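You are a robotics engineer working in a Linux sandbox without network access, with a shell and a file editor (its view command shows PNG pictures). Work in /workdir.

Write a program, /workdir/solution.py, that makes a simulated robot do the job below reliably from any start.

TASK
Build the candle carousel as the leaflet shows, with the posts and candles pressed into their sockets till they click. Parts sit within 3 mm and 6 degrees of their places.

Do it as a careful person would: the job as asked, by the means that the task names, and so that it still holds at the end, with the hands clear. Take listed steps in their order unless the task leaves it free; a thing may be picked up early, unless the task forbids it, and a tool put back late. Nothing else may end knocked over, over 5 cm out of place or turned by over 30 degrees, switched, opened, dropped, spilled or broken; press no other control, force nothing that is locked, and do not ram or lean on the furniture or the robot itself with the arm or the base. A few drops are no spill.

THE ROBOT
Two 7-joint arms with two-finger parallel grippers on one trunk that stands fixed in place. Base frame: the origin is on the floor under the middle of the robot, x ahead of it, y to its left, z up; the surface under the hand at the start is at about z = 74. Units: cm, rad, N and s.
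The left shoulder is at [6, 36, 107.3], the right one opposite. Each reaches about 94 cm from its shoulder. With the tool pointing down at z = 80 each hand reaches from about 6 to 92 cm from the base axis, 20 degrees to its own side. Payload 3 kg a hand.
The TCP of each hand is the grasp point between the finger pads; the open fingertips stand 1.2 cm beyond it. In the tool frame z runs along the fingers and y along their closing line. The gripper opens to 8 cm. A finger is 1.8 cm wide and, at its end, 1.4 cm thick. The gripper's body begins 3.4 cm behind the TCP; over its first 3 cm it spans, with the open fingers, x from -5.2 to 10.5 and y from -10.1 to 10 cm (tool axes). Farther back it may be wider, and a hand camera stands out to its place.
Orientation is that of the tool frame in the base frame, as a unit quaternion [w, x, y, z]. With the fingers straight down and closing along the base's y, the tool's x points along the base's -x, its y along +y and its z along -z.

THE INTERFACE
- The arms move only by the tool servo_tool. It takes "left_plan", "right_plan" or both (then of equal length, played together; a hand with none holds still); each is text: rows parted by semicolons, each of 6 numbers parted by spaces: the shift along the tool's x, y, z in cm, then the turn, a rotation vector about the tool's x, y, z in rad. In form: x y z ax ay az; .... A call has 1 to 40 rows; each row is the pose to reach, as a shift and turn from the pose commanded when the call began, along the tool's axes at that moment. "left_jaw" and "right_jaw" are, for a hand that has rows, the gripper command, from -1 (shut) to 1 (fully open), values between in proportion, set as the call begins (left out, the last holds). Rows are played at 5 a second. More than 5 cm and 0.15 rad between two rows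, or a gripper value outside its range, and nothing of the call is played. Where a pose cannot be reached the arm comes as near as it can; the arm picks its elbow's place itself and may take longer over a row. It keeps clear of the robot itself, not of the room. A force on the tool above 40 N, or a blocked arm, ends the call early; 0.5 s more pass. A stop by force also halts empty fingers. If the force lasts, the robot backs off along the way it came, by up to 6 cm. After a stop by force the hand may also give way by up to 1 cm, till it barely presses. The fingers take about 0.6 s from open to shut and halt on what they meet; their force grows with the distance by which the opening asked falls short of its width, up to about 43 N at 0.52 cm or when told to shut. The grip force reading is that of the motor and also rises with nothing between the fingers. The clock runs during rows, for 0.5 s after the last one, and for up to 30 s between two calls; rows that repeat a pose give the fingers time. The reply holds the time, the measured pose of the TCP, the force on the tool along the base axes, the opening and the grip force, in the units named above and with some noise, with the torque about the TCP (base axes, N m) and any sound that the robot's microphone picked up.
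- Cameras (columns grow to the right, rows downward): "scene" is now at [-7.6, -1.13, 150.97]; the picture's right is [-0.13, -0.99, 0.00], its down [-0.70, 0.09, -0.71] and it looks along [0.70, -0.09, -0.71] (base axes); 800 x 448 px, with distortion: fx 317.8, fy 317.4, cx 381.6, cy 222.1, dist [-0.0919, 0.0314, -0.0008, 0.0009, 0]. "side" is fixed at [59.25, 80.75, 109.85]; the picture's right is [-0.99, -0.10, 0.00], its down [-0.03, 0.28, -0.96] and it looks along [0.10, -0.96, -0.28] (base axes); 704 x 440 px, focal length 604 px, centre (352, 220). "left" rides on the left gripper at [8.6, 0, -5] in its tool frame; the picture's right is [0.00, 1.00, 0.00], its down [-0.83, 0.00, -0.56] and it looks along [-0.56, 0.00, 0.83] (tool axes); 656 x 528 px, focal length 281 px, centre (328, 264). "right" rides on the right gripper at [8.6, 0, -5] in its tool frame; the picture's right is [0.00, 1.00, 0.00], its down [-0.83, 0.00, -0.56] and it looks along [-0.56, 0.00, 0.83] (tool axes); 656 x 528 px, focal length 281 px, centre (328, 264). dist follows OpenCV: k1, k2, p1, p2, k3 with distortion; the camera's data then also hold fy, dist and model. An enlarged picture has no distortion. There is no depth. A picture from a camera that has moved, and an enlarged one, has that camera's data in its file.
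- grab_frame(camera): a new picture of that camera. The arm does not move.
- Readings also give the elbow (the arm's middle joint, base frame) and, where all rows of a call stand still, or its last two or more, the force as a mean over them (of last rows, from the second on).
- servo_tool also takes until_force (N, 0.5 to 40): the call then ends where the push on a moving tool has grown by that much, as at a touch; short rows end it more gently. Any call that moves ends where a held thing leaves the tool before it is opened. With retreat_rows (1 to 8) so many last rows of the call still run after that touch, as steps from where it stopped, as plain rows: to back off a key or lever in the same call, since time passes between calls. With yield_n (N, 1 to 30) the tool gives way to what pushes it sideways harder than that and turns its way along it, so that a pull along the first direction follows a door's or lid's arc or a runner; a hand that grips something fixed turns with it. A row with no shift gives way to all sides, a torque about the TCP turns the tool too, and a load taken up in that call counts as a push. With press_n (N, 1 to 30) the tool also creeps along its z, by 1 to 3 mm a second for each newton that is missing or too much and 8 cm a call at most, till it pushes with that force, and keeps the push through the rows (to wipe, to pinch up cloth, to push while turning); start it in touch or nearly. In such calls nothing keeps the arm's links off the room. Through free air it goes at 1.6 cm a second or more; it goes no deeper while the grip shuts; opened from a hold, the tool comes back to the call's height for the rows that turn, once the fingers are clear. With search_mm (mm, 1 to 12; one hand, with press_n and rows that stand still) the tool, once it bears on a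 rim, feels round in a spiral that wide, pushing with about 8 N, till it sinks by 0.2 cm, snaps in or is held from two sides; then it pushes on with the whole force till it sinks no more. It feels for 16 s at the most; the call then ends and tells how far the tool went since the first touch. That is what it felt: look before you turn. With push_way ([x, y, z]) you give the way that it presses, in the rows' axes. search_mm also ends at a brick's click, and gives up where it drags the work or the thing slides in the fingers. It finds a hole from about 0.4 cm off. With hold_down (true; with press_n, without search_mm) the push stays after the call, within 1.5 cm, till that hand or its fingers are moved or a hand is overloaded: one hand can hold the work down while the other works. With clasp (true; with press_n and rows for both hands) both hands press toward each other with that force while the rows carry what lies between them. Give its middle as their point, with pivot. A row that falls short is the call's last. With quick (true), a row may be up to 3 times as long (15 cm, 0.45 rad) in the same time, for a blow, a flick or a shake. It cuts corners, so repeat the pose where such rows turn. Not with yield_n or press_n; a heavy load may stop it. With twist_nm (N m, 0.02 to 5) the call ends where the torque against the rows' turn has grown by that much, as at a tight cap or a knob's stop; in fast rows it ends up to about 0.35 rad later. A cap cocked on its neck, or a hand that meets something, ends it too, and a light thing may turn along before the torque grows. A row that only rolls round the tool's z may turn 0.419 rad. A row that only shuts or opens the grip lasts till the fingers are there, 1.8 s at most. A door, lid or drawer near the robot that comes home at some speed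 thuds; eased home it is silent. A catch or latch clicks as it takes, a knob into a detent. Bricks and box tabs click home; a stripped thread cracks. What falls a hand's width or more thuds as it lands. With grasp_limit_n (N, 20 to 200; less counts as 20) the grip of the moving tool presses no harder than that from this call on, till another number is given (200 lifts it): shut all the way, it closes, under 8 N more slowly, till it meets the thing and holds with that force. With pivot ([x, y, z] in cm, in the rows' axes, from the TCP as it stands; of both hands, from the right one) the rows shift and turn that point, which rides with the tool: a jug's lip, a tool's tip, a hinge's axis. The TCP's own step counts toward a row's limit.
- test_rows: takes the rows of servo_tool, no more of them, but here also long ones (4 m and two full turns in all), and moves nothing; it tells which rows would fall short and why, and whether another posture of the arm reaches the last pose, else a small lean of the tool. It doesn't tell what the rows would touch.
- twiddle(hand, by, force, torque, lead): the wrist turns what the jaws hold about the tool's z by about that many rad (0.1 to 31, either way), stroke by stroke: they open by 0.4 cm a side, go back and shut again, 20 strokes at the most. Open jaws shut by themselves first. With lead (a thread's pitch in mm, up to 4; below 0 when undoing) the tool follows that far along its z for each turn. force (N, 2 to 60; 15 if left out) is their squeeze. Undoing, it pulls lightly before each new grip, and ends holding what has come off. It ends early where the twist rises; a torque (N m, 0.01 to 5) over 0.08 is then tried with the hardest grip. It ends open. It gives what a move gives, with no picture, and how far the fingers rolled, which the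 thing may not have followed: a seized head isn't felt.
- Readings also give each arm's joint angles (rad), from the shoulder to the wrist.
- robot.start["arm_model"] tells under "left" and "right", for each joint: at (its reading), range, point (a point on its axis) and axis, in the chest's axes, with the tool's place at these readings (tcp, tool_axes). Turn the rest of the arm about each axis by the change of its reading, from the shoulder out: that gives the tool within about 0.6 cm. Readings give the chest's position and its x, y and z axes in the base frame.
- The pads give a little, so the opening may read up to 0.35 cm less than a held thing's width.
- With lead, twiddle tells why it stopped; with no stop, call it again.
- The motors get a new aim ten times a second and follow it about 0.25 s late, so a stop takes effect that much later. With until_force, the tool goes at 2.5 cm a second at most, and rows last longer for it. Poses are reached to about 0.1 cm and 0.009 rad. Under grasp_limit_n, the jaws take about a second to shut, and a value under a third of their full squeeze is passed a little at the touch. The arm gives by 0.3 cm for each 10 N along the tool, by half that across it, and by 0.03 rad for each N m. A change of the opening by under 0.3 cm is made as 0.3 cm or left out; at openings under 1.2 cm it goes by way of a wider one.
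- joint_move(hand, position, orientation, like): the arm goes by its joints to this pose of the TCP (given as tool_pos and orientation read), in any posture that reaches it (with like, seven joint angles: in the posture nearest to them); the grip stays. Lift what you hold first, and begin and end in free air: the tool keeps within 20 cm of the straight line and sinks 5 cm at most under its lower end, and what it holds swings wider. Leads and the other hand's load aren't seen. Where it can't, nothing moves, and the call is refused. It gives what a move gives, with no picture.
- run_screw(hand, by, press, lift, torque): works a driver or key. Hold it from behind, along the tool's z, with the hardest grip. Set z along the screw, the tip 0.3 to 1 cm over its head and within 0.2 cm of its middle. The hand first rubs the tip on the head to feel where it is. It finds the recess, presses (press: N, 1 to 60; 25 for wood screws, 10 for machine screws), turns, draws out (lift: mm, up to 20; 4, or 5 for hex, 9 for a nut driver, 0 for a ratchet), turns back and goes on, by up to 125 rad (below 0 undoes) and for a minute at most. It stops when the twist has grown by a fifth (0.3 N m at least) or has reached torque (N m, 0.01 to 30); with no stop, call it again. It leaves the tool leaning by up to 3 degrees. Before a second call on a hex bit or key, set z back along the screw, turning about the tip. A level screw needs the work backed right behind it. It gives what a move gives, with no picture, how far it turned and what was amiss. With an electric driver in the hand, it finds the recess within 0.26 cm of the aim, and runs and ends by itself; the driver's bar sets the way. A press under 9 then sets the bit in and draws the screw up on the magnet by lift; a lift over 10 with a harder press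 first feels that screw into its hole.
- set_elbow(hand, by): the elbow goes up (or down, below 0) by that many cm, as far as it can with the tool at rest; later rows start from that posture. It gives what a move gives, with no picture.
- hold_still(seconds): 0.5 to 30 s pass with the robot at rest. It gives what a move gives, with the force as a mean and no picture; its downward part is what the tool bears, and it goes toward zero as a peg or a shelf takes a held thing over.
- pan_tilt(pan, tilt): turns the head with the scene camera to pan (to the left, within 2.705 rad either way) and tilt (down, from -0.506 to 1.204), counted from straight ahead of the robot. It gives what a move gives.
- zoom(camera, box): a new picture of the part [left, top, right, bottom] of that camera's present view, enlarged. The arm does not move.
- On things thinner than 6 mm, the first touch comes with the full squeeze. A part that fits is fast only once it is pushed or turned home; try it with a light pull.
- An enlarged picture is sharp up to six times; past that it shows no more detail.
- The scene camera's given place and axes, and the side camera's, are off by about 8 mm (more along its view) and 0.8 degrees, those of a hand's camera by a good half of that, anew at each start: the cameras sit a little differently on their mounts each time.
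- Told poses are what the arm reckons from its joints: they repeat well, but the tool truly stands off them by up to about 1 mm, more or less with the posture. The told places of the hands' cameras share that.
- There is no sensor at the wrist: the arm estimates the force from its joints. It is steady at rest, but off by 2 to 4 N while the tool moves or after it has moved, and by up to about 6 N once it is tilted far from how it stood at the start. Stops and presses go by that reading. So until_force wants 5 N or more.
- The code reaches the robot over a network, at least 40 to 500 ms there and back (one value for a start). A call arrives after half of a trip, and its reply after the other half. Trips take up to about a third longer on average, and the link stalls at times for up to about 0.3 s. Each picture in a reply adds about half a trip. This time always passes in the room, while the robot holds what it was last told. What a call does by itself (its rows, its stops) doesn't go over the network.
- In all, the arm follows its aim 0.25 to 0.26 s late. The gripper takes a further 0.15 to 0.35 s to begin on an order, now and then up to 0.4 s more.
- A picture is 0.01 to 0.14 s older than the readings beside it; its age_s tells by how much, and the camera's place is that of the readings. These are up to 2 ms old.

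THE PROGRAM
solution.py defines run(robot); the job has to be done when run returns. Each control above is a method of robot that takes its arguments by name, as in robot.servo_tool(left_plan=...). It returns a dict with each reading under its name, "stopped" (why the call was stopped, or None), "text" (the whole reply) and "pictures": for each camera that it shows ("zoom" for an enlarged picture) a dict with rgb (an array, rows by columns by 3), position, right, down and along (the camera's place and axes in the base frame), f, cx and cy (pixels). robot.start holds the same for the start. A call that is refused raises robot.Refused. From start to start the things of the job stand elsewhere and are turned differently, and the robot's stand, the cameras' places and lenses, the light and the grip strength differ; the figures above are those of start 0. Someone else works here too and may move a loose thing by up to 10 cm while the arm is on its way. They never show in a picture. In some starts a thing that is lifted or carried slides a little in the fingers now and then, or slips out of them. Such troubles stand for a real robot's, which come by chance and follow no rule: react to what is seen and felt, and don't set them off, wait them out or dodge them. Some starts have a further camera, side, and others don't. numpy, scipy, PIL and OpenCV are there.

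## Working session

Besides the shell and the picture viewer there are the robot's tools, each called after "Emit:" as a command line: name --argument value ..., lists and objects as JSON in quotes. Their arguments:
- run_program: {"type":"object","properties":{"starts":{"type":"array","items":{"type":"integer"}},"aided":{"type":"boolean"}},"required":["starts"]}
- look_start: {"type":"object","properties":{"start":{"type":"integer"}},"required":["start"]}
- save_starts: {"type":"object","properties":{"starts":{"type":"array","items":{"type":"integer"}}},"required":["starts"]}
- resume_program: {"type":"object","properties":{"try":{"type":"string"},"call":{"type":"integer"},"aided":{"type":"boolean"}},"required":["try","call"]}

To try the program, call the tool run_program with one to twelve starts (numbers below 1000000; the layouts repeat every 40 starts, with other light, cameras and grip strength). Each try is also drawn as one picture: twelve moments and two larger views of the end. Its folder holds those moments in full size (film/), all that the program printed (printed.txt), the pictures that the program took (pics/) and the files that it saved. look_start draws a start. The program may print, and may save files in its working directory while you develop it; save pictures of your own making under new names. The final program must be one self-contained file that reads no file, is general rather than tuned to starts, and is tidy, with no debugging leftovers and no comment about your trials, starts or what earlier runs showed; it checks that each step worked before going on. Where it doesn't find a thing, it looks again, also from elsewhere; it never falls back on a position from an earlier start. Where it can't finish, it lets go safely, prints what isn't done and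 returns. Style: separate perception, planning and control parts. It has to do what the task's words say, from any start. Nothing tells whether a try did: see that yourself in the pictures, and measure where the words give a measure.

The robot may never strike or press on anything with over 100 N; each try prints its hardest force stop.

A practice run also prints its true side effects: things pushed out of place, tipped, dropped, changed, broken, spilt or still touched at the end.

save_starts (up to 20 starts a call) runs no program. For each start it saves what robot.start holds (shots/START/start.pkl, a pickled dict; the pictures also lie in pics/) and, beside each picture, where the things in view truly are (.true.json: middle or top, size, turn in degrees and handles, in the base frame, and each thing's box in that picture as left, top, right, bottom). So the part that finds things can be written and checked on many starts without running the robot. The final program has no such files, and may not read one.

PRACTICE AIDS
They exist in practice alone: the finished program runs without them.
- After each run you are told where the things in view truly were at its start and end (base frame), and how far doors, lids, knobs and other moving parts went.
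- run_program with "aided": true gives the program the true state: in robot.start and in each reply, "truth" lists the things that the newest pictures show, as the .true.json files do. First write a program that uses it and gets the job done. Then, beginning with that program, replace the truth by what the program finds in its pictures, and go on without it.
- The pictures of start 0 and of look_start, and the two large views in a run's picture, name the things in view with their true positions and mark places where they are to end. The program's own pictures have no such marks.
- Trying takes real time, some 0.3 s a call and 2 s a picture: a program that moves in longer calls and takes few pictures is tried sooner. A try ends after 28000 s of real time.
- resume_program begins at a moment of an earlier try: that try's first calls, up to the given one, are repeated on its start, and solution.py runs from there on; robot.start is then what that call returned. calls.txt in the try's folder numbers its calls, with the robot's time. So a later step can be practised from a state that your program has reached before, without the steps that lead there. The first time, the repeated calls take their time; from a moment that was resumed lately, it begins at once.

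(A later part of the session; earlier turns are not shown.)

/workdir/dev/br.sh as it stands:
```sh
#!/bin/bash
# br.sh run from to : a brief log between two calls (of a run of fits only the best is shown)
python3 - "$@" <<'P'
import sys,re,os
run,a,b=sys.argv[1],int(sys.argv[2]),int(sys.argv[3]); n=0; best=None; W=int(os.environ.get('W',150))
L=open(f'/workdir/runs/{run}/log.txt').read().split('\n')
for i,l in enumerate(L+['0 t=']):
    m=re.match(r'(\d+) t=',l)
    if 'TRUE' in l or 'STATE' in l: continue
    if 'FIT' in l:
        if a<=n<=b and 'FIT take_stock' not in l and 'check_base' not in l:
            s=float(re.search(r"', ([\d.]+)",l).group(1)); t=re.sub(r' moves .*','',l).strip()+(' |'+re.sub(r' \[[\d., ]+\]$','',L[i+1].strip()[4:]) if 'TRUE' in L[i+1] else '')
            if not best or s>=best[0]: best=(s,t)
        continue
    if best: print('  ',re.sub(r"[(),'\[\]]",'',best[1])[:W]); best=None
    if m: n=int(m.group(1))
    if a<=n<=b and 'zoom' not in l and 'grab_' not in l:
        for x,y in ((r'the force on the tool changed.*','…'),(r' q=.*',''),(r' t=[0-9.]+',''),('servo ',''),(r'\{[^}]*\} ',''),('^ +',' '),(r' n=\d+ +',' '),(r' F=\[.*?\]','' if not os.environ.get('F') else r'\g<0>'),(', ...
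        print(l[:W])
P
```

Emit:
run_program --starts '[89,90,91,92,93,94,95,96,138,139]' --aided true

```text
start 89: the program ran to its end; ended at 1042 s after 630 calls; force stops 0; side effects: none; picture: runs/038_start89/film.png
truly, at the start (base frame, cm): carousel base middle [80.4, -6.1, 75.8], turned -96.0 degrees; carousel turntable middle [63.4, 15.7, 75.5], turned -81.0 degrees; wooden fir tree middle [78.9, 25.5, 77.1], turned 81.0 degrees; wooden fir tree middle [79.0, 14.6, 77.1], turned 95.0 degrees; carousel crossbar middle [59.0, -9.3, 74.6], turned -95.0 degrees; fan spindle middle [89.1, 12.4, 84.3], turned -90.0 degrees; fan vane middle [64.0, -38.1, 77.7], turned -90.0 degrees; fan vane middle [68.4, -28.8, 77.7], turned 90.0 degrees; fan vane middle [72.8, -38.1, 77.7], turned -90.0 degrees; fan vane middle [77.2, -28.8, 77.7], turned 90.0 degrees; fan vane middle [81.6, -38.1, 77.7], turned -90.0 degrees; fan vane middle [86.0, -28.8, 77.7], turned 90.0 degrees; carousel post middle [89.0, 24.7, 82.4], turned 90.0 degrees; carousel post middle [89.0, 19.3, 82.4], turned 90.0 degrees; small taper candle middle [70.2, 32.0, 78.3], turned 90.0 degrees; small taper candle middle [75.7, 32.0, 78.3], turned 90.0 degrees
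truly, at the end (base frame, cm): carousel base middle [66.0, -2.0, 75.8], turned -42.0 degrees; carousel turntable middle [66.0, -2.0, 78.0], turned -43.0 degrees; wooden fir tree middle [63.4, -4.7, 80.3], turned -39.0 degrees; wooden fir tree middle [68.5, 0.7, 80.3], turned -10.0 degrees; carousel crossbar middle [66.0, -1.9, 90.1], turned -42.0 degrees; fan spindle middle [65.9, -1.9, 87.4], turned -95.0 degrees; fan vane middle [65.3, -8.7, 95.0], turned -95.0 degrees; fan vane middle [59.7, -4.8, 94.9], turned -155.0 degrees; fan vane middle [71.5, -5.8, 95.0], turned -35.0 degrees; fan vane middle [60.3, 2.0, 94.9], turned 145.0 degrees; fan vane middle [72.1, 1.0, 95.0], turned 25.0 degrees; fan vane middle [66.5, 4.9, 94.9], turned 85.0 degrees; carousel post middle [60.4, 3.1, 83.6], turned 93.0 degrees; carousel post middle [71.6, -7.1, 83.6], turned 78.0 degrees; small taper candle middle [67.2, 6.8, 79.5], turned 33.0 degrees; small taper candle middle [57.4, -4.1, 79.5], turned 92.0 degrees
32 the crossbar is not where it was
548 the vane does not sit right
630 The carousel is built.
630 calls 630 real 840 cpu 188

start 90: the program ran to its end; ended at 880 s after 562 calls; force stops 0; side effects: none; picture: runs/038_start90/film.png
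truly, at the start (base frame, cm): carousel base middle [77.9, -9.8, 75.8], turned -83.0 degrees; carousel turntable middle [65.0, 20.8, 75.5], turned -75.0 degrees; wooden fir tree middle [81.1, 21.8, 77.1], turned 59.0 degrees; wooden fir tree middle [71.5, 8.7, 77.1], turned 59.0 degrees; carousel crossbar middle [61.0, 1.2, 74.6], turned -98.0 degrees; fan spindle middle [89.1, 12.4, 84.3], turned -90.0 degrees; fan vane middle [64.0, -38.1, 77.7], turned -90.0 degrees; fan vane middle [68.4, -28.8, 77.7], turned 90.0 degrees; fan vane middle [72.8, -38.1, 77.7], turned -90.0 degrees; fan vane middle [77.2, -28.8, 77.7], turned 90.0 degrees; fan vane middle [81.6, -38.1, 77.7], turned -90.0 degrees; fan vane middle [86.0, -28.8, 77.7], turned 90.0 degrees; carousel post middle [89.0, 24.7, 82.4], turned 90.0 degrees; carousel post middle [89.0, 19.3, 82.4], turned 90.0 degrees; small taper candle middle [70.2, 32.0, 78.3], turned 90.0 degrees; small taper candle middle [75.7, 32.0, 78.3], turned 90.0 degrees
truly, at the end (base frame, cm): carousel base middle [65.8, -4.2, 75.8], turned -43.0 degrees; carousel turntable middle [65.8, -4.2, 78.0], turned -45.0 degrees; wooden fir tree middle [68.3, -1.6, 80.3], turned -28.0 degrees; wooden fir tree middle [63.2, -6.8, 80.3], turned 30.0 degrees; carousel crossbar middle [65.9, -4.2, 90.1], turned -43.0 degrees; fan spindle middle [65.9, -4.2, 87.4], turned -107.0 degrees; fan vane middle [64.0, -10.7, 94.9], turned -107.0 degrees; fan vane middle [59.4, -5.7, 95.0], turned -167.0 degrees; fan vane middle [70.7, -9.2, 94.8], turned -47.0 degrees; fan vane middle [61.4, 0.8, 95.0], turned 133.0 degrees; fan vane middle [68.0, 2.3, 94.9], turned 73.0 degrees; fan vane middle [72.7, -2.7, 94.8], turned 13.0 degrees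; carousel post middle [60.2, 1.0, 83.6], turned 77.0 degrees; carousel post middle [71.3, -9.4, 83.6], turned 77.0 degrees; small taper candle middle [67.1, 4.5, 79.5], turned 32.0 degrees; small taper candle middle [57.1, -6.1, 79.5], turned 92.0 degrees
562 The carousel is built.
562 calls 562 real 652 cpu 82

start 91: the program ran to its end; ended at 936 s after 532 calls; force stops 0; side effects: none; picture: runs/038_start91/film.png
truly, at the start (base frame, cm): carousel base middle [76.6, -7.7, 75.8], turned -79.0 degrees; carousel turntable middle [65.9, 13.4, 75.5], turned -87.0 degrees; wooden fir tree middle [79.0, 26.0, 77.1], turned 83.0 degrees; wooden fir tree middle [76.0, 11.6, 77.1], turned 90.0 degrees; carousel crossbar middle [57.0, -9.9, 74.6], turned -89.0 degrees; fan spindle middle [89.1, 12.4, 84.3], turned -90.0 degrees; fan vane middle [64.0, -38.1, 77.7], turned -90.0 degrees; fan vane middle [68.4, -28.8, 77.7], turned 90.0 degrees; fan vane middle [72.8, -38.1, 77.7], turned -90.0 degrees; fan vane middle [77.2, -28.8, 77.7], turned 90.0 degrees; fan vane middle [81.6, -38.1, 77.7], turned -90.0 degrees; fan vane middle [86.0, -28.8, 77.7], turned 90.0 degrees; carousel post middle [89.0, 24.7, 82.4], turned 90.0 degrees; carousel post middle [89.0, 19.3, 82.4], turned 90.0 degrees; small taper candle middle [70.2, 32.0, 78.3], turned 90.0 degrees; small taper candle middle [75.7, 32.0, 78.3], turned 90.0 degrees
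truly, at the end (base frame, cm): carousel base middle [65.9, -4.1, 75.8], turned -44.0 degrees; carousel turntable middle [65.9, -4.1, 78.0], turned -44.0 degrees; wooden fir tree middle [68.5, -1.4, 80.3], turned -40.0 degrees; wooden fir tree middle [63.4, -6.8, 80.3], turned 5.0 degrees; carousel crossbar middle [66.0, -4.0, 90.1], turned -44.0 degrees; fan spindle middle [65.9, -4.0, 87.4], turned -104.0 degrees; fan vane middle [64.3, -10.5, 95.1], turned -104.0 degrees; fan vane middle [59.4, -5.7, 95.0], turned -164.0 degrees; fan vane middle [70.9, -8.6, 95.0], turned -44.0 degrees; fan vane middle [61.0, 0.8, 94.9], turned 136.0 degrees; fan vane middle [72.5, -2.0, 94.9], turned 16.0 degrees; fan vane middle [67.6, 2.8, 94.8], turned 76.0 degrees; carousel post middle [60.5, 1.2, 83.6], turned 91.0 degrees; carousel post middle [71.4, -9.3, 83.6], turned 76.0 degrees; small taper candle middle [67.4, 4.7, 79.5], turned 31.0 degrees; small taper candle middle [57.2, -5.8, 79.5], turned 91.0 degrees
532 The carousel is built.
532 calls 532 real 675 cpu 83

start 92: the program ran to its end; ended at 1003 s after 537 calls; force stops 0; side effects: none; picture: runs/038_start92/film.png
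truly, at the start (base frame, cm): carousel base middle [79.5, -5.5, 75.8], turned -94.0 degrees; carousel turntable middle [63.5, 20.2, 75.5], turned -81.0 degrees; wooden fir tree middle [74.3, 21.2, 77.1], turned 67.0 degrees; wooden fir tree middle [76.3, 15.2, 77.1], turned 123.0 degrees; carousel crossbar middle [58.4, -4.3, 74.6], turned -102.0 degrees; fan spindle middle [89.1, 12.4, 84.3], turned -90.0 degrees; fan vane middle [64.0, -38.1, 77.7], turned -90.0 degrees; fan vane middle [68.4, -28.8, 77.7], turned 90.0 degrees; fan vane middle [72.8, -38.1, 77.7], turned -90.0 degrees; fan vane middle [77.2, -28.8, 77.7], turned 90.0 degrees; fan vane middle [81.6, -38.1, 77.7], turned -90.0 degrees; fan vane middle [86.0, -28.8, 77.7], turned 90.0 degrees; carousel post middle [89.0, 24.7, 82.4], turned 90.0 degrees; carousel post middle [89.0, 19.3, 82.4], turned 90.0 degrees; small taper candle middle [70.2, 32.0, 78.3], turned 90.0 degrees; small taper candle middle [75.7, 32.0, 78.3], turned 90.0 degrees
truly, at the end (base frame, cm): carousel base middle [65.6, -1.6, 75.8], turned -42.0 degrees; carousel turntable middle [65.6, -1.6, 78.0], turned -41.0 degrees; wooden fir tree middle [63.1, -4.4, 80.3], turned -10.0 degrees; wooden fir tree middle [68.0, 1.1, 80.3], turned 53.0 degrees; carousel crossbar middle [65.7, -1.6, 90.1], turned -42.0 degrees; fan spindle middle [65.7, -1.6, 87.4], turned -102.0 degrees; fan vane middle [64.4, -8.3, 95.0], turned -102.0 degrees; fan vane middle [59.4, -3.6, 95.1], turned -162.0 degrees; fan vane middle [70.9, -6.2, 94.9], turned -42.0 degrees; fan vane middle [60.8, 3.0, 95.0], turned 138.0 degrees; fan vane middle [72.4, 0.5, 94.8], turned 18.0 degrees; fan vane middle [67.3, 5.1, 94.9], turned 78.0 degrees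; carousel post middle [71.2, -6.7, 83.6], turned 78.0 degrees; carousel post middle [60.0, 3.5, 83.6], turned 93.0 degrees; small taper candle middle [66.8, 7.2, 79.5], turned 33.0 degrees; small taper candle middle [57.0, -3.6, 79.5], turned 92.0 degrees
462 the vane has shifted in the fingers
537 The carousel is built.
537 calls 537 real 689 cpu 79

start 93: the program ran to its end; ended at 848 s after 560 calls; force stops 0; side effects: none; picture: runs/038_start93/film.png
truly, at the start (base frame, cm): carousel base middle [78.2, -7.9, 75.8], turned -83.0 degrees; carousel turntable middle [64.2, 17.4, 75.5], turned -71.0 degrees; wooden fir tree middle [74.5, 24.5, 77.1], turned 87.0 degrees; wooden fir tree middle [75.4, 11.9, 77.1], turned 121.0 degrees; carousel crossbar middle [61.8, -5.4, 74.6], turned -97.0 degrees; fan spindle middle [89.1, 12.4, 84.3], turned -90.0 degrees; fan vane middle [64.0, -38.1, 77.7], turned -90.0 degrees; fan vane middle [68.4, -28.8, 77.7], turned 90.0 degrees; fan vane middle [72.8, -38.1, 77.7], turned -90.0 degrees; fan vane middle [77.2, -28.8, 77.7], turned 90.0 degrees; fan vane middle [81.6, -38.1, 77.7], turned -90.0 degrees; fan vane middle [86.0, -28.8, 77.7], turned 90.0 degrees; carousel post middle [89.0, 24.7, 82.4], turned 90.0 degrees; carousel post middle [89.0, 19.3, 82.4], turned 90.0 degrees; small taper candle middle [70.2, 32.0, 78.3], turned 90.0 degrees; small taper candle middle [75.7, 32.0, 78.3], turned 90.0 degrees
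truly, at the end (base frame, cm): carousel base middle [65.9, -1.6, 75.8], turned -43.0 degrees; carousel turntable middle [65.9, -1.6, 78.0], turned -43.0 degrees; wooden fir tree middle [63.4, -4.2, 80.3], turned -97.0 degrees; wooden fir tree middle [68.4, 1.2, 80.3], turned 45.0 degrees; carousel crossbar middle [66.0, -1.5, 90.1], turned -43.0 degrees; fan spindle middle [66.0, -1.5, 87.4], turned -104.0 degrees; fan vane middle [64.4, -8.1, 95.0], turned -104.0 degrees; fan vane middle [59.5, -3.4, 95.0], turned -164.0 degrees; fan vane middle [71.0, -6.2, 94.9], turned -44.0 degrees; fan vane middle [61.2, 3.2, 95.0], turned 136.0 degrees; fan vane middle [72.6, 0.4, 94.9], turned 16.0 degrees; fan vane middle [67.8, 5.1, 94.9], turned 76.0 degrees; carousel post middle [71.5, -6.8, 83.6], turned 92.0 degrees; carousel post middle [60.4, 3.6, 83.6], turned 137.0 degrees; small taper candle middle [74.6, 0.3, 79.5], turned 25.0 degrees; small taper candle middle [57.3, -3.5, 79.5], turned 92.0 degrees
58 the turntable is not where it was
221 the candle has shifted in the fingers
560 The carousel is built.
560 calls 560 real 640 cpu 81

start 94: the program ran to its end; ended at 1093 s after 606 calls; force stops 0; side effects: none; picture: runs/038_start94/film.png
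truly, at the start (base frame, cm): carousel base middle [80.3, -6.2, 75.8], turned -108.0 degrees; carousel turntable middle [64.1, 21.6, 75.5], turned -82.0 degrees; wooden fir tree middle [70.6, 11.7, 77.1], turned 122.0 degrees; wooden fir tree middle [77.9, 16.0, 77.1], turned 78.0 degrees; carousel crossbar middle [60.7, 0.2, 74.6], turned -105.0 degrees; fan spindle middle [89.1, 12.4, 84.3], turned -90.0 degrees; fan vane middle [64.0, -38.1, 77.7], turned -90.0 degrees; fan vane middle [68.4, -28.8, 77.7], turned 90.0 degrees; fan vane middle [72.8, -38.1, 77.7], turned -90.0 degrees; fan vane middle [77.2, -28.8, 77.7], turned 90.0 degrees; fan vane middle [81.6, -38.1, 77.7], turned -90.0 degrees; fan vane middle [86.0, -28.8, 77.7], turned 90.0 degrees; carousel post middle [89.0, 24.7, 82.4], turned 90.0 degrees; carousel post middle [89.0, 19.3, 82.4], turned 90.0 degrees; small taper candle middle [70.2, 32.0, 78.3], turned 90.0 degrees; small taper candle middle [75.7, 32.0, 78.3], turned 90.0 degrees
truly, at the end (base frame, cm): carousel base middle [66.1, -1.4, 75.8], turned -43.0 degrees; carousel turntable middle [66.1, -1.4, 78.0], turned -43.0 degrees; wooden fir tree middle [63.6, -4.1, 80.3], turned 95.0 degrees; wooden fir tree middle [68.5, 1.3, 80.3], turned 4.0 degrees; carousel crossbar middle [66.2, -1.3, 90.1], turned -43.0 degrees; fan spindle middle [66.2, -1.4, 87.4], turned -103.0 degrees; fan vane middle [64.8, -8.0, 95.0], turned -103.0 degrees; fan vane middle [59.8, -3.3, 95.1], turned -163.0 degrees; fan vane middle [71.3, -6.0, 94.9], turned -43.0 degrees; fan vane middle [61.3, 3.3, 95.0], turned 137.0 degrees; fan vane middle [67.8, 5.3, 94.9], turned 77.0 degrees; fan vane middle [72.8, 0.7, 94.8], turned 17.0 degrees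; carousel post middle [60.6, 3.8, 83.6], turned 92.0 degrees; carousel post middle [71.6, -6.6, 83.6], turned 77.0 degrees; small taper candle middle [67.4, 7.4, 79.5], turned 17.0 degrees; small taper candle middle [57.5, -3.3, 79.5], turned 92.0 degrees
65 the turntable slipped out of the fingers
96 the turntable does not sit right
115 the turntable does not sit right
606 The carousel is built.
606 calls 606 real 751 cpu 101

start 95: the program ran to its end; ended at 1005 s after 580 calls; force stops 0; side effects: none; picture: runs/038_start95/film.png
truly, at the start (base frame, cm): carousel base middle [78.1, -9.8, 75.8], turned -85.0 degrees; carousel turntable middle [63.9, 13.9, 75.5], turned -68.0 degrees; wooden fir tree middle [82.9, 21.6, 77.1], turned 100.0 degrees; wooden fir tree middle [79.8, 10.7, 77.1], turned 62.0 degrees; carousel crossbar middle [61.4, -6.0, 74.6], turned -94.0 degrees; fan spindle middle [89.1, 12.4, 84.3], turned -90.0 degrees; fan vane middle [64.0, -38.1, 77.7], turned -90.0 degrees; fan vane middle [68.4, -28.9, 77.7], turned 90.0 degrees; fan vane middle [72.8, -38.1, 77.7], turned -90.0 degrees; fan vane middle [77.2, -28.9, 77.7], turned 90.0 degrees; fan vane middle [81.6, -38.1, 77.7], turned -90.0 degrees; fan vane middle [86.0, -28.9, 77.7], turned 90.0 degrees; carousel post middle [89.0, 24.7, 82.4], turned 90.0 degrees; carousel post middle [89.0, 19.3, 82.4], turned 90.0 degrees; small taper candle middle [70.2, 32.0, 78.3], turned 90.0 degrees; small taper candle middle [75.7, 32.0, 78.3], turned 90.0 degrees
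truly, at the end (base frame, cm): carousel base middle [65.6, -4.1, 75.8], turned -43.0 degrees; carousel turntable middle [65.6, -4.1, 78.0], turned -43.0 degrees; wooden fir tree middle [68.1, -1.4, 80.3], turned -6.0 degrees; wooden fir tree middle [63.1, -6.8, 80.3], turned -71.0 degrees; carousel crossbar middle [65.6, -4.1, 90.1], turned -43.0 degrees; fan spindle middle [65.7, -4.1, 87.4], turned -104.0 degrees; fan vane middle [64.0, -10.7, 95.0], turned -104.0 degrees; fan vane middle [59.2, -5.9, 95.0], turned -164.0 degrees; fan vane middle [70.7, -8.8, 94.9], turned -44.0 degrees; fan vane middle [60.9, 0.7, 95.0], turned 136.0 degrees; fan vane middle [67.5, 2.5, 94.9], turned 76.0 degrees; fan vane middle [72.3, -2.3, 94.9], turned 16.0 degrees; carousel post middle [60.1, 1.1, 83.6], turned 77.0 degrees; carousel post middle [71.2, -9.3, 83.6], turned 77.0 degrees; small taper candle middle [67.0, 4.6, 79.5], turned 32.0 degrees; small taper candle middle [57.0, -6.0, 79.5], turned 91.0 degrees
547 the vane does not go in
580 The carousel is built.
580 calls 580 real 695 cpu 72

start 96: the program ran to its end; ended at 887 s after 554 calls; force stops 0; side effects: none; picture: runs/038_start96/film.png
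truly, at the start (base frame, cm): carousel base middle [77.1, -8.6, 75.8], turned -84.0 degrees; carousel turntable middle [67.2, 20.2, 75.5], turned -88.0 degrees; wooden fir tree middle [78.3, 24.8, 77.1], turned 78.0 degrees; wooden fir tree middle [64.3, 10.9, 77.1], turned 60.0 degrees; carousel crossbar middle [59.9, -11.4, 74.6], turned -74.0 degrees; fan spindle middle [89.1, 12.4, 84.3], turned -90.0 degrees; fan vane middle [64.0, -38.1, 77.7], turned -90.0 degrees; fan vane middle [68.4, -28.9, 77.7], turned 90.0 degrees; fan vane middle [72.8, -38.1, 77.7], turned -90.0 degrees; fan vane middle [77.2, -28.9, 77.7], turned 90.0 degrees; fan vane middle [81.6, -38.1, 77.7], turned -90.0 degrees; fan vane middle [86.0, -28.9, 77.7], turned 90.0 degrees; carousel post middle [89.0, 24.7, 82.4], turned 90.0 degrees; carousel post middle [89.0, 19.3, 82.4], turned 90.0 degrees; small taper candle middle [70.2, 32.0, 78.3], turned 90.0 degrees; small taper candle middle [75.7, 32.0, 78.3], turned 90.0 degrees
truly, at the end (base frame, cm): carousel base middle [66.0, -3.5, 75.8], turned -43.0 degrees; carousel turntable middle [66.0, -3.4, 78.0], turned -42.0 degrees; wooden fir tree middle [68.5, -0.7, 80.3], turned -39.0 degrees; wooden fir tree middle [63.5, -6.2, 80.3], turned 7.0 degrees; carousel crossbar middle [66.1, -3.5, 90.1], turned -43.0 degrees; fan spindle middle [66.1, -3.5, 87.4], turned -103.0 degrees; fan vane middle [64.7, -10.1, 94.9], turned -103.0 degrees; fan vane middle [59.7, -5.5, 95.1], turned -163.0 degrees; fan vane middle [71.3, -8.1, 94.8], turned -43.0 degrees; fan vane middle [61.2, 1.2, 95.1], turned 137.0 degrees; fan vane middle [67.7, 3.2, 94.9], turned 77.0 degrees; fan vane middle [72.8, -1.5, 94.8], turned 17.0 degrees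; carousel post middle [71.6, -8.7, 83.6], turned 77.0 degrees; carousel post middle [60.5, 1.7, 83.6], turned 107.0 degrees; small taper candle middle [67.3, 5.3, 79.5], turned 32.0 degrees; small taper candle middle [57.4, -5.4, 79.5], turned 92.0 degrees
453 the vane has shifted in the fingers
554 The carousel is built.
554 calls 554 real 657 cpu 88

start 138: the program ran to its end; ended at 836 s after 554 calls; force stops 0; side effects: none; picture: runs/038_start138/film.png
truly, at the start (base frame, cm): carousel base middle [77.9, -8.6, 75.8], turned -89.0 degrees; carousel turntable middle [64.2, 21.3, 75.5], turned -77.0 degrees; wooden fir tree middle [82.6, 26.8, 77.1], turned 90.0 degrees; wooden fir tree middle [82.3, 18.5, 77.1], turned 107.0 degrees; carousel crossbar middle [60.9, -14.4, 74.6], turned -109.0 degrees; fan spindle middle [89.1, 12.4, 84.3], turned -90.0 degrees; fan vane middle [64.0, -38.1, 77.7], turned -90.0 degrees; fan vane middle [68.4, -28.8, 77.7], turned 90.0 degrees; fan vane middle [72.8, -38.1, 77.7], turned -90.0 degrees; fan vane middle [77.2, -28.8, 77.7], turned 90.0 degrees; fan vane middle [81.6, -38.1, 77.7], turned -90.0 degrees; fan vane middle [86.0, -28.8, 77.7], turned 90.0 degrees; carousel post middle [89.0, 24.7, 82.4], turned 90.0 degrees; carousel post middle [89.0, 19.3, 82.4], turned 90.0 degrees; small taper candle middle [70.2, 32.0, 78.3], turned 90.0 degrees; small taper candle middle [75.7, 32.0, 78.3], turned 90.0 degrees
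truly, at the end (base frame, cm): carousel base middle [65.8, -1.2, 75.8], turned -43.0 degrees; carousel turntable middle [65.9, -1.3, 78.0], turned -44.0 degrees; wooden fir tree middle [68.4, 1.4, 80.3], turned 140.0 degrees; wooden fir tree middle [63.3, -3.9, 80.3], turned 7.0 degrees; carousel crossbar middle [65.9, -1.2, 90.1], turned -43.0 degrees; fan spindle middle [65.9, -1.1, 87.4], turned -103.0 degrees; fan vane middle [64.4, -7.8, 95.0], turned -103.0 degrees; fan vane middle [59.4, -3.1, 95.0], turned -163.0 degrees; fan vane middle [70.9, -5.8, 95.0], turned -43.0 degrees; fan vane middle [60.9, 3.6, 94.9], turned 137.0 degrees; fan vane middle [67.5, 5.5, 94.9], turned 77.0 degrees; fan vane middle [72.4, 0.9, 94.9], turned 17.0 degrees; carousel post middle [60.3, 3.9, 83.6], turned 77.0 degrees; carousel post middle [71.4, -6.4, 83.6], turned 92.0 degrees; small taper candle middle [57.2, -3.2, 79.5], turned 107.0 degrees; small taper candle middle [67.1, 7.5, 79.5], turned 2.0 degrees
554 The carousel is built.
554 calls 554 real 621 cpu 75

start 139: the program ran to its end; ended at 968 s after 581 calls; force stops 0; side effects: none; picture: runs/038_start139/film.png
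truly, at the start (base frame, cm): carousel base middle [80.8, -7.6, 75.8], turned -77.0 degrees; carousel turntable middle [63.6, 21.8, 75.5], turned -83.0 degrees; wooden fir tree middle [76.2, 24.7, 77.1], turned 57.0 degrees; wooden fir tree middle [73.0, 9.4, 77.1], turned 69.0 degrees; carousel crossbar middle [64.5, -12.8, 74.6], turned -90.0 degrees; fan spindle middle [89.1, 12.4, 84.3], turned -90.0 degrees; fan vane middle [64.0, -38.1, 77.7], turned -90.0 degrees; fan vane middle [68.4, -28.8, 77.7], turned 90.0 degrees; fan vane middle [72.8, -38.1, 77.7], turned -90.0 degrees; fan vane middle [77.2, -28.8, 77.7], turned 90.0 degrees; fan vane middle [81.6, -38.1, 77.7], turned -90.0 degrees; fan vane middle [86.0, -28.8, 77.7], turned 90.0 degrees; carousel post middle [89.0, 24.7, 82.4], turned 90.0 degrees; carousel post middle [89.0, 19.3, 82.4], turned 90.0 degrees; small taper candle middle [70.2, 32.0, 78.3], turned 90.0 degrees; small taper candle middle [75.7, 32.0, 78.3], turned 90.0 degrees
truly, at the end (base frame, cm): carousel base middle [66.0, -3.3, 75.8], turned -43.0 degrees; carousel turntable middle [66.0, -3.3, 78.0], turned -43.0 degrees; wooden fir tree middle [68.6, -0.5, 80.3], turned 31.0 degrees; wooden fir tree middle [63.6, -6.0, 80.3], turned 38.0 degrees; carousel crossbar middle [65.9, -3.2, 90.1], turned 137.0 degrees; fan spindle middle [65.9, -3.2, 87.4], turned -99.0 degrees; fan vane middle [64.7, -10.0, 94.9], turned -99.0 degrees; fan vane middle [59.4, -5.6, 94.9], turned -159.0 degrees; fan vane middle [71.1, -7.5, 95.0], turned -39.0 degrees; fan vane middle [60.5, 1.1, 94.9], turned 141.0 degrees; fan vane middle [66.9, 3.5, 95.0], turned 81.0 degrees; fan vane middle [72.2, -0.8, 95.0], turned 21.0 degrees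; carousel post middle [71.5, -8.5, 83.6], turned 92.0 degrees; carousel post middle [60.4, 1.9, 83.6], turned 121.0 degrees; small taper candle middle [57.4, -5.2, 79.5], turned 92.0 degrees; small taper candle middle [67.3, 5.5, 79.5], turned -13.0 degrees
57 the turntable is not where it was
545 the vane does not go in
555 the vane has shifted in the fingers
581 The carousel is built.
581 calls 581 real 678 cpu 81
```

```bash
cd /workdir; echo == 94; W=170 dev/br.sh 038_start94 56 135
```

```text
== 94
56 left travel<take_hold<pick p=[59.94 39.95 82.59] gap=3.67
57 left travel<take_hold<pick p=[64.25 21.63 82.49] gap=3.67
   FIT refresh turntable 0.85 64.16 21.73 75.53 97.9 0.0 | turntable 64.1 21.6 75.5 -82.0 0
59 left take_hold<pick<fetch p=[64.2 21.74 81.65] gap=3.67
60 left take_hold<pick<fetch p=[64.2 21.73 76.62] gap=3.67
61 left set_gap<grasp<take_hold p=[64.19 21.73 76.62] gap=2.05
62 left set_gap<ease<pick p=[64.19 21.74 76.62] gap=2.08
63 left pick<fetch p=[64.13 21.73 77.91] gap=2.08
65 left travel<deliver<forward p=[64.14 21.78 86.06] gap=1.55
 TEXT ['stopped in row 3 (left hand): the held thing left the tool; the commanded pose is now the measured one'] STOP stopped in row 3 (left hand): the held thing left th
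## the turntable slipped out of the fingers
66 left back_off<take_stock p=[64.15 21.81 91.05] gap=1.55
67 left travel<take_stock p=[63.03 18.05 106.02] gap=7.97
68 right travel<take_stock p=[63.04 -17.95 106.06] gap=7.97
   FIT fit_resting turntable 0.91 64.15 22.12 75.53 110.9 0.0 | turntable 64.1 22.0 75.5 -69.0 0
73 right watch<attend<fetch p=[72.09 -25.03 91.43] gap=7.97
74 left travel<take_hold<pick p=[64.11 22.1 82.59] gap=3.75
   FIT refresh turntable 0.85 64.16 22.09 75.55 111.1 0.0 | turntable 64.1 22.0 75.5 -69.0 0
76 left take_hold<pick<fetch p=[64.16 22.05 81.63] gap=3.75
77 left take_hold<pick<fetch p=[64.19 22.12 76.64] gap=3.75
78 left set_gap<grasp<take_hold p=[64.18 22.13 76.61] gap=2.05
79 left set_gap<ease<pick p=[64.18 22.13 76.61] gap=2.08
80 left pick<fetch p=[64.11 22.13 77.98] gap=2.08
82 left travel<deliver<forward p=[64.1 22.09 86.13] gap=2.08
83 left travel<deliver<forward p=[65.85 -1.28 86.0] gap=2.08
84 left travel<deliver<forward p=[65.83 -1.32 83.11] gap=2.08
   FIT fit_along turntable 0.87 65.92 -1.25 82.02 137.1 0.3 | turntable 65.9 -1.3 81.9 -43.0 0
87 left line_up<deliver<forward p=[65.74 -1.36 81.0] gap=2.08
   FIT line_up turntable 0.88 65.83 -1.32 79.97 137.7 0.4 base 0.87 65.73 -1.18 75.91 137.5 0.3 | turntable 65.8 -1.4 79.9 -43.0 0
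90 left line_up<deliver<forward p=[65.68 -1.21 81.02] gap=2.08
91 left deliver<forward p=[65.64 -1.24 80.54] gap=2.08
 CENTRE turntable [-0.01  0.  ] 0 [-0.01  0.  ]
92 left lower<<genexpr><insert p=[65.7 -1.27 79.14] gap=2.0
 TEXT ["stopped in row 13 (left hand): …
 LOWER turntable [-0.01 -0.01  1.42  0.25  0.18] [ 0.05 -0.04  0.02  0.24  0.18]
93 left set_gap<release<withdraw p=[65.7 -1.27 79.14] gap=3.7
94 left withdraw<insert<deliver p=[65.72 -1.18 85.06] gap=3.7
   FIT fit turntable 0.88 65.72 -1.22 78.11 131.5 0.4 base 0.89 65.74 -1.18 75.92 137.5 0.3 | turntable 65.7 -1.3 78.0 -49.0 0
 SEATED turntable [ 0.04  0.02  0.   -0.1 ] False
## the turntable does not sit right
97 left travel<take_stock p=[62.94 18.08 105.98] gap=8.0
98 right travel<take_stock p=[63.05 -18.0 106.02] gap=7.97
   FIT look turntable 0.89 65.75 -1.29 78.11 131.5 0.2 | turntable 65.7 -1.3 78.0 -49.0 0
103 left watch<attend<push_home p=[49.29 16.02 91.05] gap=8.0
104 right travel<take_hold<push_home p=[65.81 -1.23 106.03] gap=7.97
105 right travel<take_hold<push_home p=[65.79 -1.27 85.25] gap=3.7
   FIT refresh turntable 0.88 65.79 -1.35 78.11 131.5 0.2 | turntable 65.7 -1.3 78.0 -49.0 0
107 right take_hold<push_home<fetch p=[65.82 -1.39 84.25] gap=3.7
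108 right take_hold<push_home<fetch p=[65.78 -1.33 79.21] gap=3.7
109 right set_gap<grasp<take_hold p=[65.79 -1.34 79.22] gap=2.05
110 right push_home<fetch p=[65.81 -1.29 79.22] gap=2.0
111 right lower<<genexpr><insert p=[65.8 -1.28 79.22] gap=2.0
 TEXT ["stopped in row 4 (right hand): …
 LOWER turntable [ 0.03 -0.04  0.03  0.23 -0.21] [ 0.02 -0.03  0.03  0.23 -0.05]
112 right set_gap<release<withdraw p=[65.81 -1.28 79.22] gap=3.7
113 right withdraw<insert<push_home p=[65.81 -1.31 85.13] gap=3.7
   FIT fit turntable 0.9 65.89 -1.26 78.11 130.0 0.2 base 0.89 65.89 -1.3 75.91 137.6 0.3 | turntable 65.8 -1.3 78.0 -50.0 0
 SEATED turntable [ 0.04  0.02  0.   -0.13] False
## the turntable does not sit right
116 right travel<take_stock p=[62.91 -18.0 105.98] gap=7.97
117 left travel<take_stock p=[62.97 18.06 105.95] gap=8.0
   FIT look turntable 0.88 65.89 -1.21 78.11 129.9 0.2 | turntable 65.8 -1.3 78.0 -50.0 0
122 right watch<attend<push_home p=[53.44 -22.49 91.44] gap=7.97
123 left travel<take_hold<push_home p=[65.88 -1.24 85.18] gap=3.7
   FIT refresh turntable 0.82 65.86 -1.15 78.1 130.0 0.1 | turntable 65.8 -1.3 78.0 -50.0 0
125 left take_hold<push_home<fetch p=[65.84 -1.2 84.21] gap=3.7
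126 left take_hold<push_home<fetch p=[65.92 -1.15 79.23] gap=3.7
127 left set_gap<grasp<take_hold p=[65.92 -1.16 79.23] gap=2.12
128 left push_home<fetch p=[65.85 -1.21 79.22] gap=2.12
129 left lower<<genexpr><insert p=[65.87 -1.22 79.22] gap=2.12
 TEXT ["stopped in row 4 (left hand): …
 LOWER turntable [-0.05  0.05  0.03  0.16  0.07] [-0.03  0.04  0.03  0.16 -0.04]
130 left set_gap<release<withdraw p=[65.87 -1.22 79.22] gap=3.73
131 left withdraw<insert<push_home p=[65.89 -1.21 85.18] gap=3.73
   FIT fit turntable 0.87 65.91 -1.18 78.11 137.3 0.3 base 0.9 65.91 -1.13 75.92 137.5 0.3 | turntable 65.9 -1.3 78.0 -43.0 0
 SEATED turntable [ 0.04  0.02  0.   -0.  ] False
134 right watch<attend<fetch p=[57.69 -24.3 96.69] gap=7.97
135 left travel<take_hold<pick p=[70.69 11.86 85.14] gap=3.73
```

```bash
cd /workdir; echo == 89; F=1 W=170 dev/br.sh 038_start89 528 600
```

```text
== 89
   FIT fit_held vane 0.9 64.84 -8.83 98.95 -102.8 4.1 | vane 64.7 -8.8 98.9 -103.0 5
530 right line_up<deliver<forward p=[65.17 -6.19 98.54] F=[-0.8 -1.0 1.0] gap=0.92
   FIT line_up vane 0.84 64.61 -9.1 97.29 -103.0 3.3 spindle 0.84 66.13 -2.35 87.47 77.3 0.6 vane 0.83 59.69 -4.42 95.01 -162.4 3.3 vane 0.87 71.22 -6.96 94.9 -42.7 4.2 vane
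533 right line_up<deliver<forward p=[65.23 -6.16 98.5] F=[-0.3 -0.4 -0.1] gap=0.92
   FIT line_up vane 0.85 64.72 -9.03 97.08 -102.2 2.1 spindle 0.79 66.15 -2.39 87.46 77.4 0.6 vane 0.83 59.71 -4.46 95.01 -162.4 3.2 vane 0.85 71.24 -6.98 94.89 -42.6 4.2 va
536 right line_up<deliver<forward p=[65.25 -6.13 98.5] F=[-1.0 -0.6 1.0] gap=0.92
   FIT line_up vane 0.83 64.72 -9.01 97.13 -102.9 1.7 spindle 0.82 66.15 -2.37 87.42 77.3 0.5 vane 0.81 59.69 -4.44 94.95 -162.5 3.3 vane 0.85 71.22 -6.98 94.86 -42.7 4.1 va
539 right line_up<deliver<forward p=[65.25 -6.16 98.51] F=[0.3 -0.4 0.6] gap=0.92
540 right deliver<forward p=[65.25 -6.17 98.09] F=[-1.1 -1.4 0.3] gap=0.92
 CENTRE vane [ 0. -0.] 0 [ 0. -0.]
541 right lower<<genexpr><insert p=[65.27 -6.1 97.61] F=[0.1 -0.6 1.2] gap=0.92
 TEXT ["stopped in row 8 (right hand): …
542 right lower<<genexpr><insert p=[65.23 -6.22 97.2] F=[-1.0 0.0 0.2] gap=0.92
 TEXT ["stopped in row 9 (right hand): …
543 right wiggle<lower<<genexpr> p=[65.26 -6.04 96.8] F=[1.2 -3.6 8.5] gap=0.92
 TEXT ['the right tool went since the first touch: [-0.06 0.15 -0.33]'] STOP None
544 right lower<<genexpr><insert p=[65.25 -6.04 96.8] F=[0.4 -0.7 3.5] gap=0.92
 TEXT ["stopped in row 4 (right hand): …
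 LOWER vane [ 0.01 -0.    1.48  0.15 -0.18] [ 0.07  0.16  0.24  1.58 -1.4 ]
545 right set_gap<release<withdraw p=[65.15 -5.99 96.72] F=[-0.4 -0.7 1.7] gap=2.54
 TEXT ['heard: thud'] STOP None
546 right withdraw<insert<deliver p=[65.14 -6.01 102.72] F=[0.3 -1.1 -0.4] gap=2.54
   FIT fit vane 0.16 64.93 -8.92 94.22 -103.3 3.7 spindle 0.56 66.18 -1.82 87.33 79.9 0.5 vane 0.35 59.71 -4.2 94.75 -159.9 4.2 vane 0.08 71.34 -6.23 94.82 -40.2 3.7 vane 0.
 SEATED vane [ 0.37 -0.7   0.07 -0.12] False
## the vane does not sit right
549 right travel<take_stock p=[63.12 -18.01 105.99] F=[0.7 -0.9 0.0] gap=7.97
550 left travel<take_stock p=[63.0 17.96 105.96] F=[0.6 -0.1 2.1] gap=7.99
   FIT look vane 0.08 64.63 -8.61 94.03 -103.6 6.3 | vane 59.7 -4.6 95.0 -156.0 4
   FIT look vane 0.13 65.29 -8.75 95.24 -97.8 1.3 | vane 71.5 -5.8 95.0 -36.0 4
   FIT fit_along vane 0.38 64.11 -9.66 91.71 -94.4 30.9 | vane 59.7 -4.6 95.0 -156.0 4
   FIT fit_along vane 0.94 70.15 -14.54 75.94 166.6 139.7 | vane 70.1 -14.5 75.8 133.0 140
561 left travel<inspect p=[61.98 26.02 97.98] F=[1.3 0.9 -0.8] gap=7.99
562 right travel<inspect p=[62.09 -26.01 97.95] F=[0.0 -0.1 1.0] gap=7.97
565 right travel<take_hold<pick p=[72.18 -16.43 97.88] F=[-1.0 -1.6 0.0] gap=7.97
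566 right travel<take_hold<pick p=[72.18 -16.42 81.81] F=[0.0 -0.5 0.4] gap=2.97
   FIT refresh vane 0.86 70.11 -14.44 75.84 166.1 139.7 | vane 70.1 -14.5 75.8 133.0 140
568 right take_hold<pick<fetch p=[72.1 -16.36 80.8] F=[0.1 -1.1 1.5] gap=2.97
569 right take_hold<pick<fetch p=[72.07 -16.48 75.8] F=[-0.8 -0.9 1.1] gap=2.97
570 right set_gap<grasp<take_hold p=[72.13 -16.44 75.85] F=[0.7 -2.3 3.4] gap=0.92
571 right pick<fetch p=[72.04 -16.39 77.03] F=[0.7 -1.4 0.0] gap=0.92
572 left rest<rest_both<forward p=[60.0 46.0 103.97] F=[1.3 -0.2 -1.3] gap=7.99
573 right rest<rest_both<forward p=[72.09 -16.35 103.97] F=[-0.4 -0.8 -1.1] gap=0.89
574 right rest<rest_both<forward p=[60.05 -45.93 104.05] F=[0.0 0.3 -0.1] gap=0.89
575 right travel<hand_over<forward p=[60.02 -17.5 102.12] F=[0.0 -2.2 0.5] gap=0.89
576 left travel<hand_over<forward p=[60.1 -3.9 114.09] F=[1.7 -0.8 0.4] gap=1.67
   FIT fit_along vane 0.78 60.03 -15.39 103.97 -89.4 132.7 | vane 60.0 -15.5 103.8 90.0 133
579 left hand_over<forward p=[60.01 -9.48 109.97] F=[-0.3 0.9 1.2] gap=1.67
   FIT fit_along vane 0.85 60.01 -15.44 103.89 -89.6 132.7 | vane 60.0 -15.5 103.8 90.0 133
582 left hand_over<forward p=[59.99 -11.29 108.02] F=[1.2 1.3 2.1] gap=1.67
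583 left hand_over<forward p=[59.99 -12.9 106.17] F=[-1.3 0.5 1.7] gap=1.67
584 left set_gap<grasp<hand_over p=[59.98 -12.9 106.18] F=[-1.6 0.8 2.0] gap=0.19
585 right set_gap<release<hand_over p=[60.02 -17.5 102.15] F=[-0.3 -0.9 -0.8] gap=3.0
586 right hand_over<forward p=[60.0 -26.16 110.42] F=[-0.4 -2.2 -1.4] gap=3.0
587 right rest<hand_over<forward p=[60.02 -46.0 110.47] F=[0.3 -0.1 0.5] gap=3.0
588 right rest<hand_over<forward p=[60.0 -46.0 104.08] F=[-0.2 -0.9 1.4] gap=3.0
589 left rest<rest_both<forward p=[59.91 46.05 106.37] F=[3.0 -1.7 0.9] gap=0.19
590 left rest<rest_both<forward p=[59.93 45.94 104.18] F=[1.5 -1.6 1.1] gap=0.19
591 left travel<hand_over<forward p=[59.92 45.96 106.65] F=[-0.3 1.6 -1.8] gap=0.19
592 left travel<hand_over<forward p=[59.93 -12.03 106.6] F=[1.6 0.2 0.5] gap=0.19
593 left travel<hand_over<forward p=[59.97 -12.03 105.1] F=[0.1 0.5 1.6] gap=0.19
594 right travel<hand_over<forward p=[60.07 -28.41 108.84] F=[-0.5 -1.8 -1.1] gap=2.51
   FIT fit_along vane 0.91 60.02 -14.94 103.23 89.9 30.3 | vane 59.9 -14.9 103.1 89.0 30
597 right hand_over<forward p=[60.11 -22.46 105.36] F=[-1.2 -0.2 -0.1] gap=2.51
   FIT fit_along vane 0.9 60.06 -14.9 103.21 89.9 30.3 | vane 59.9 -14.9 103.1 89.0 30
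600 right hand_over<forward p=[60.12 -20.21 104.07] F=[0.4 -1.3 -0.2] gap=2.51
```

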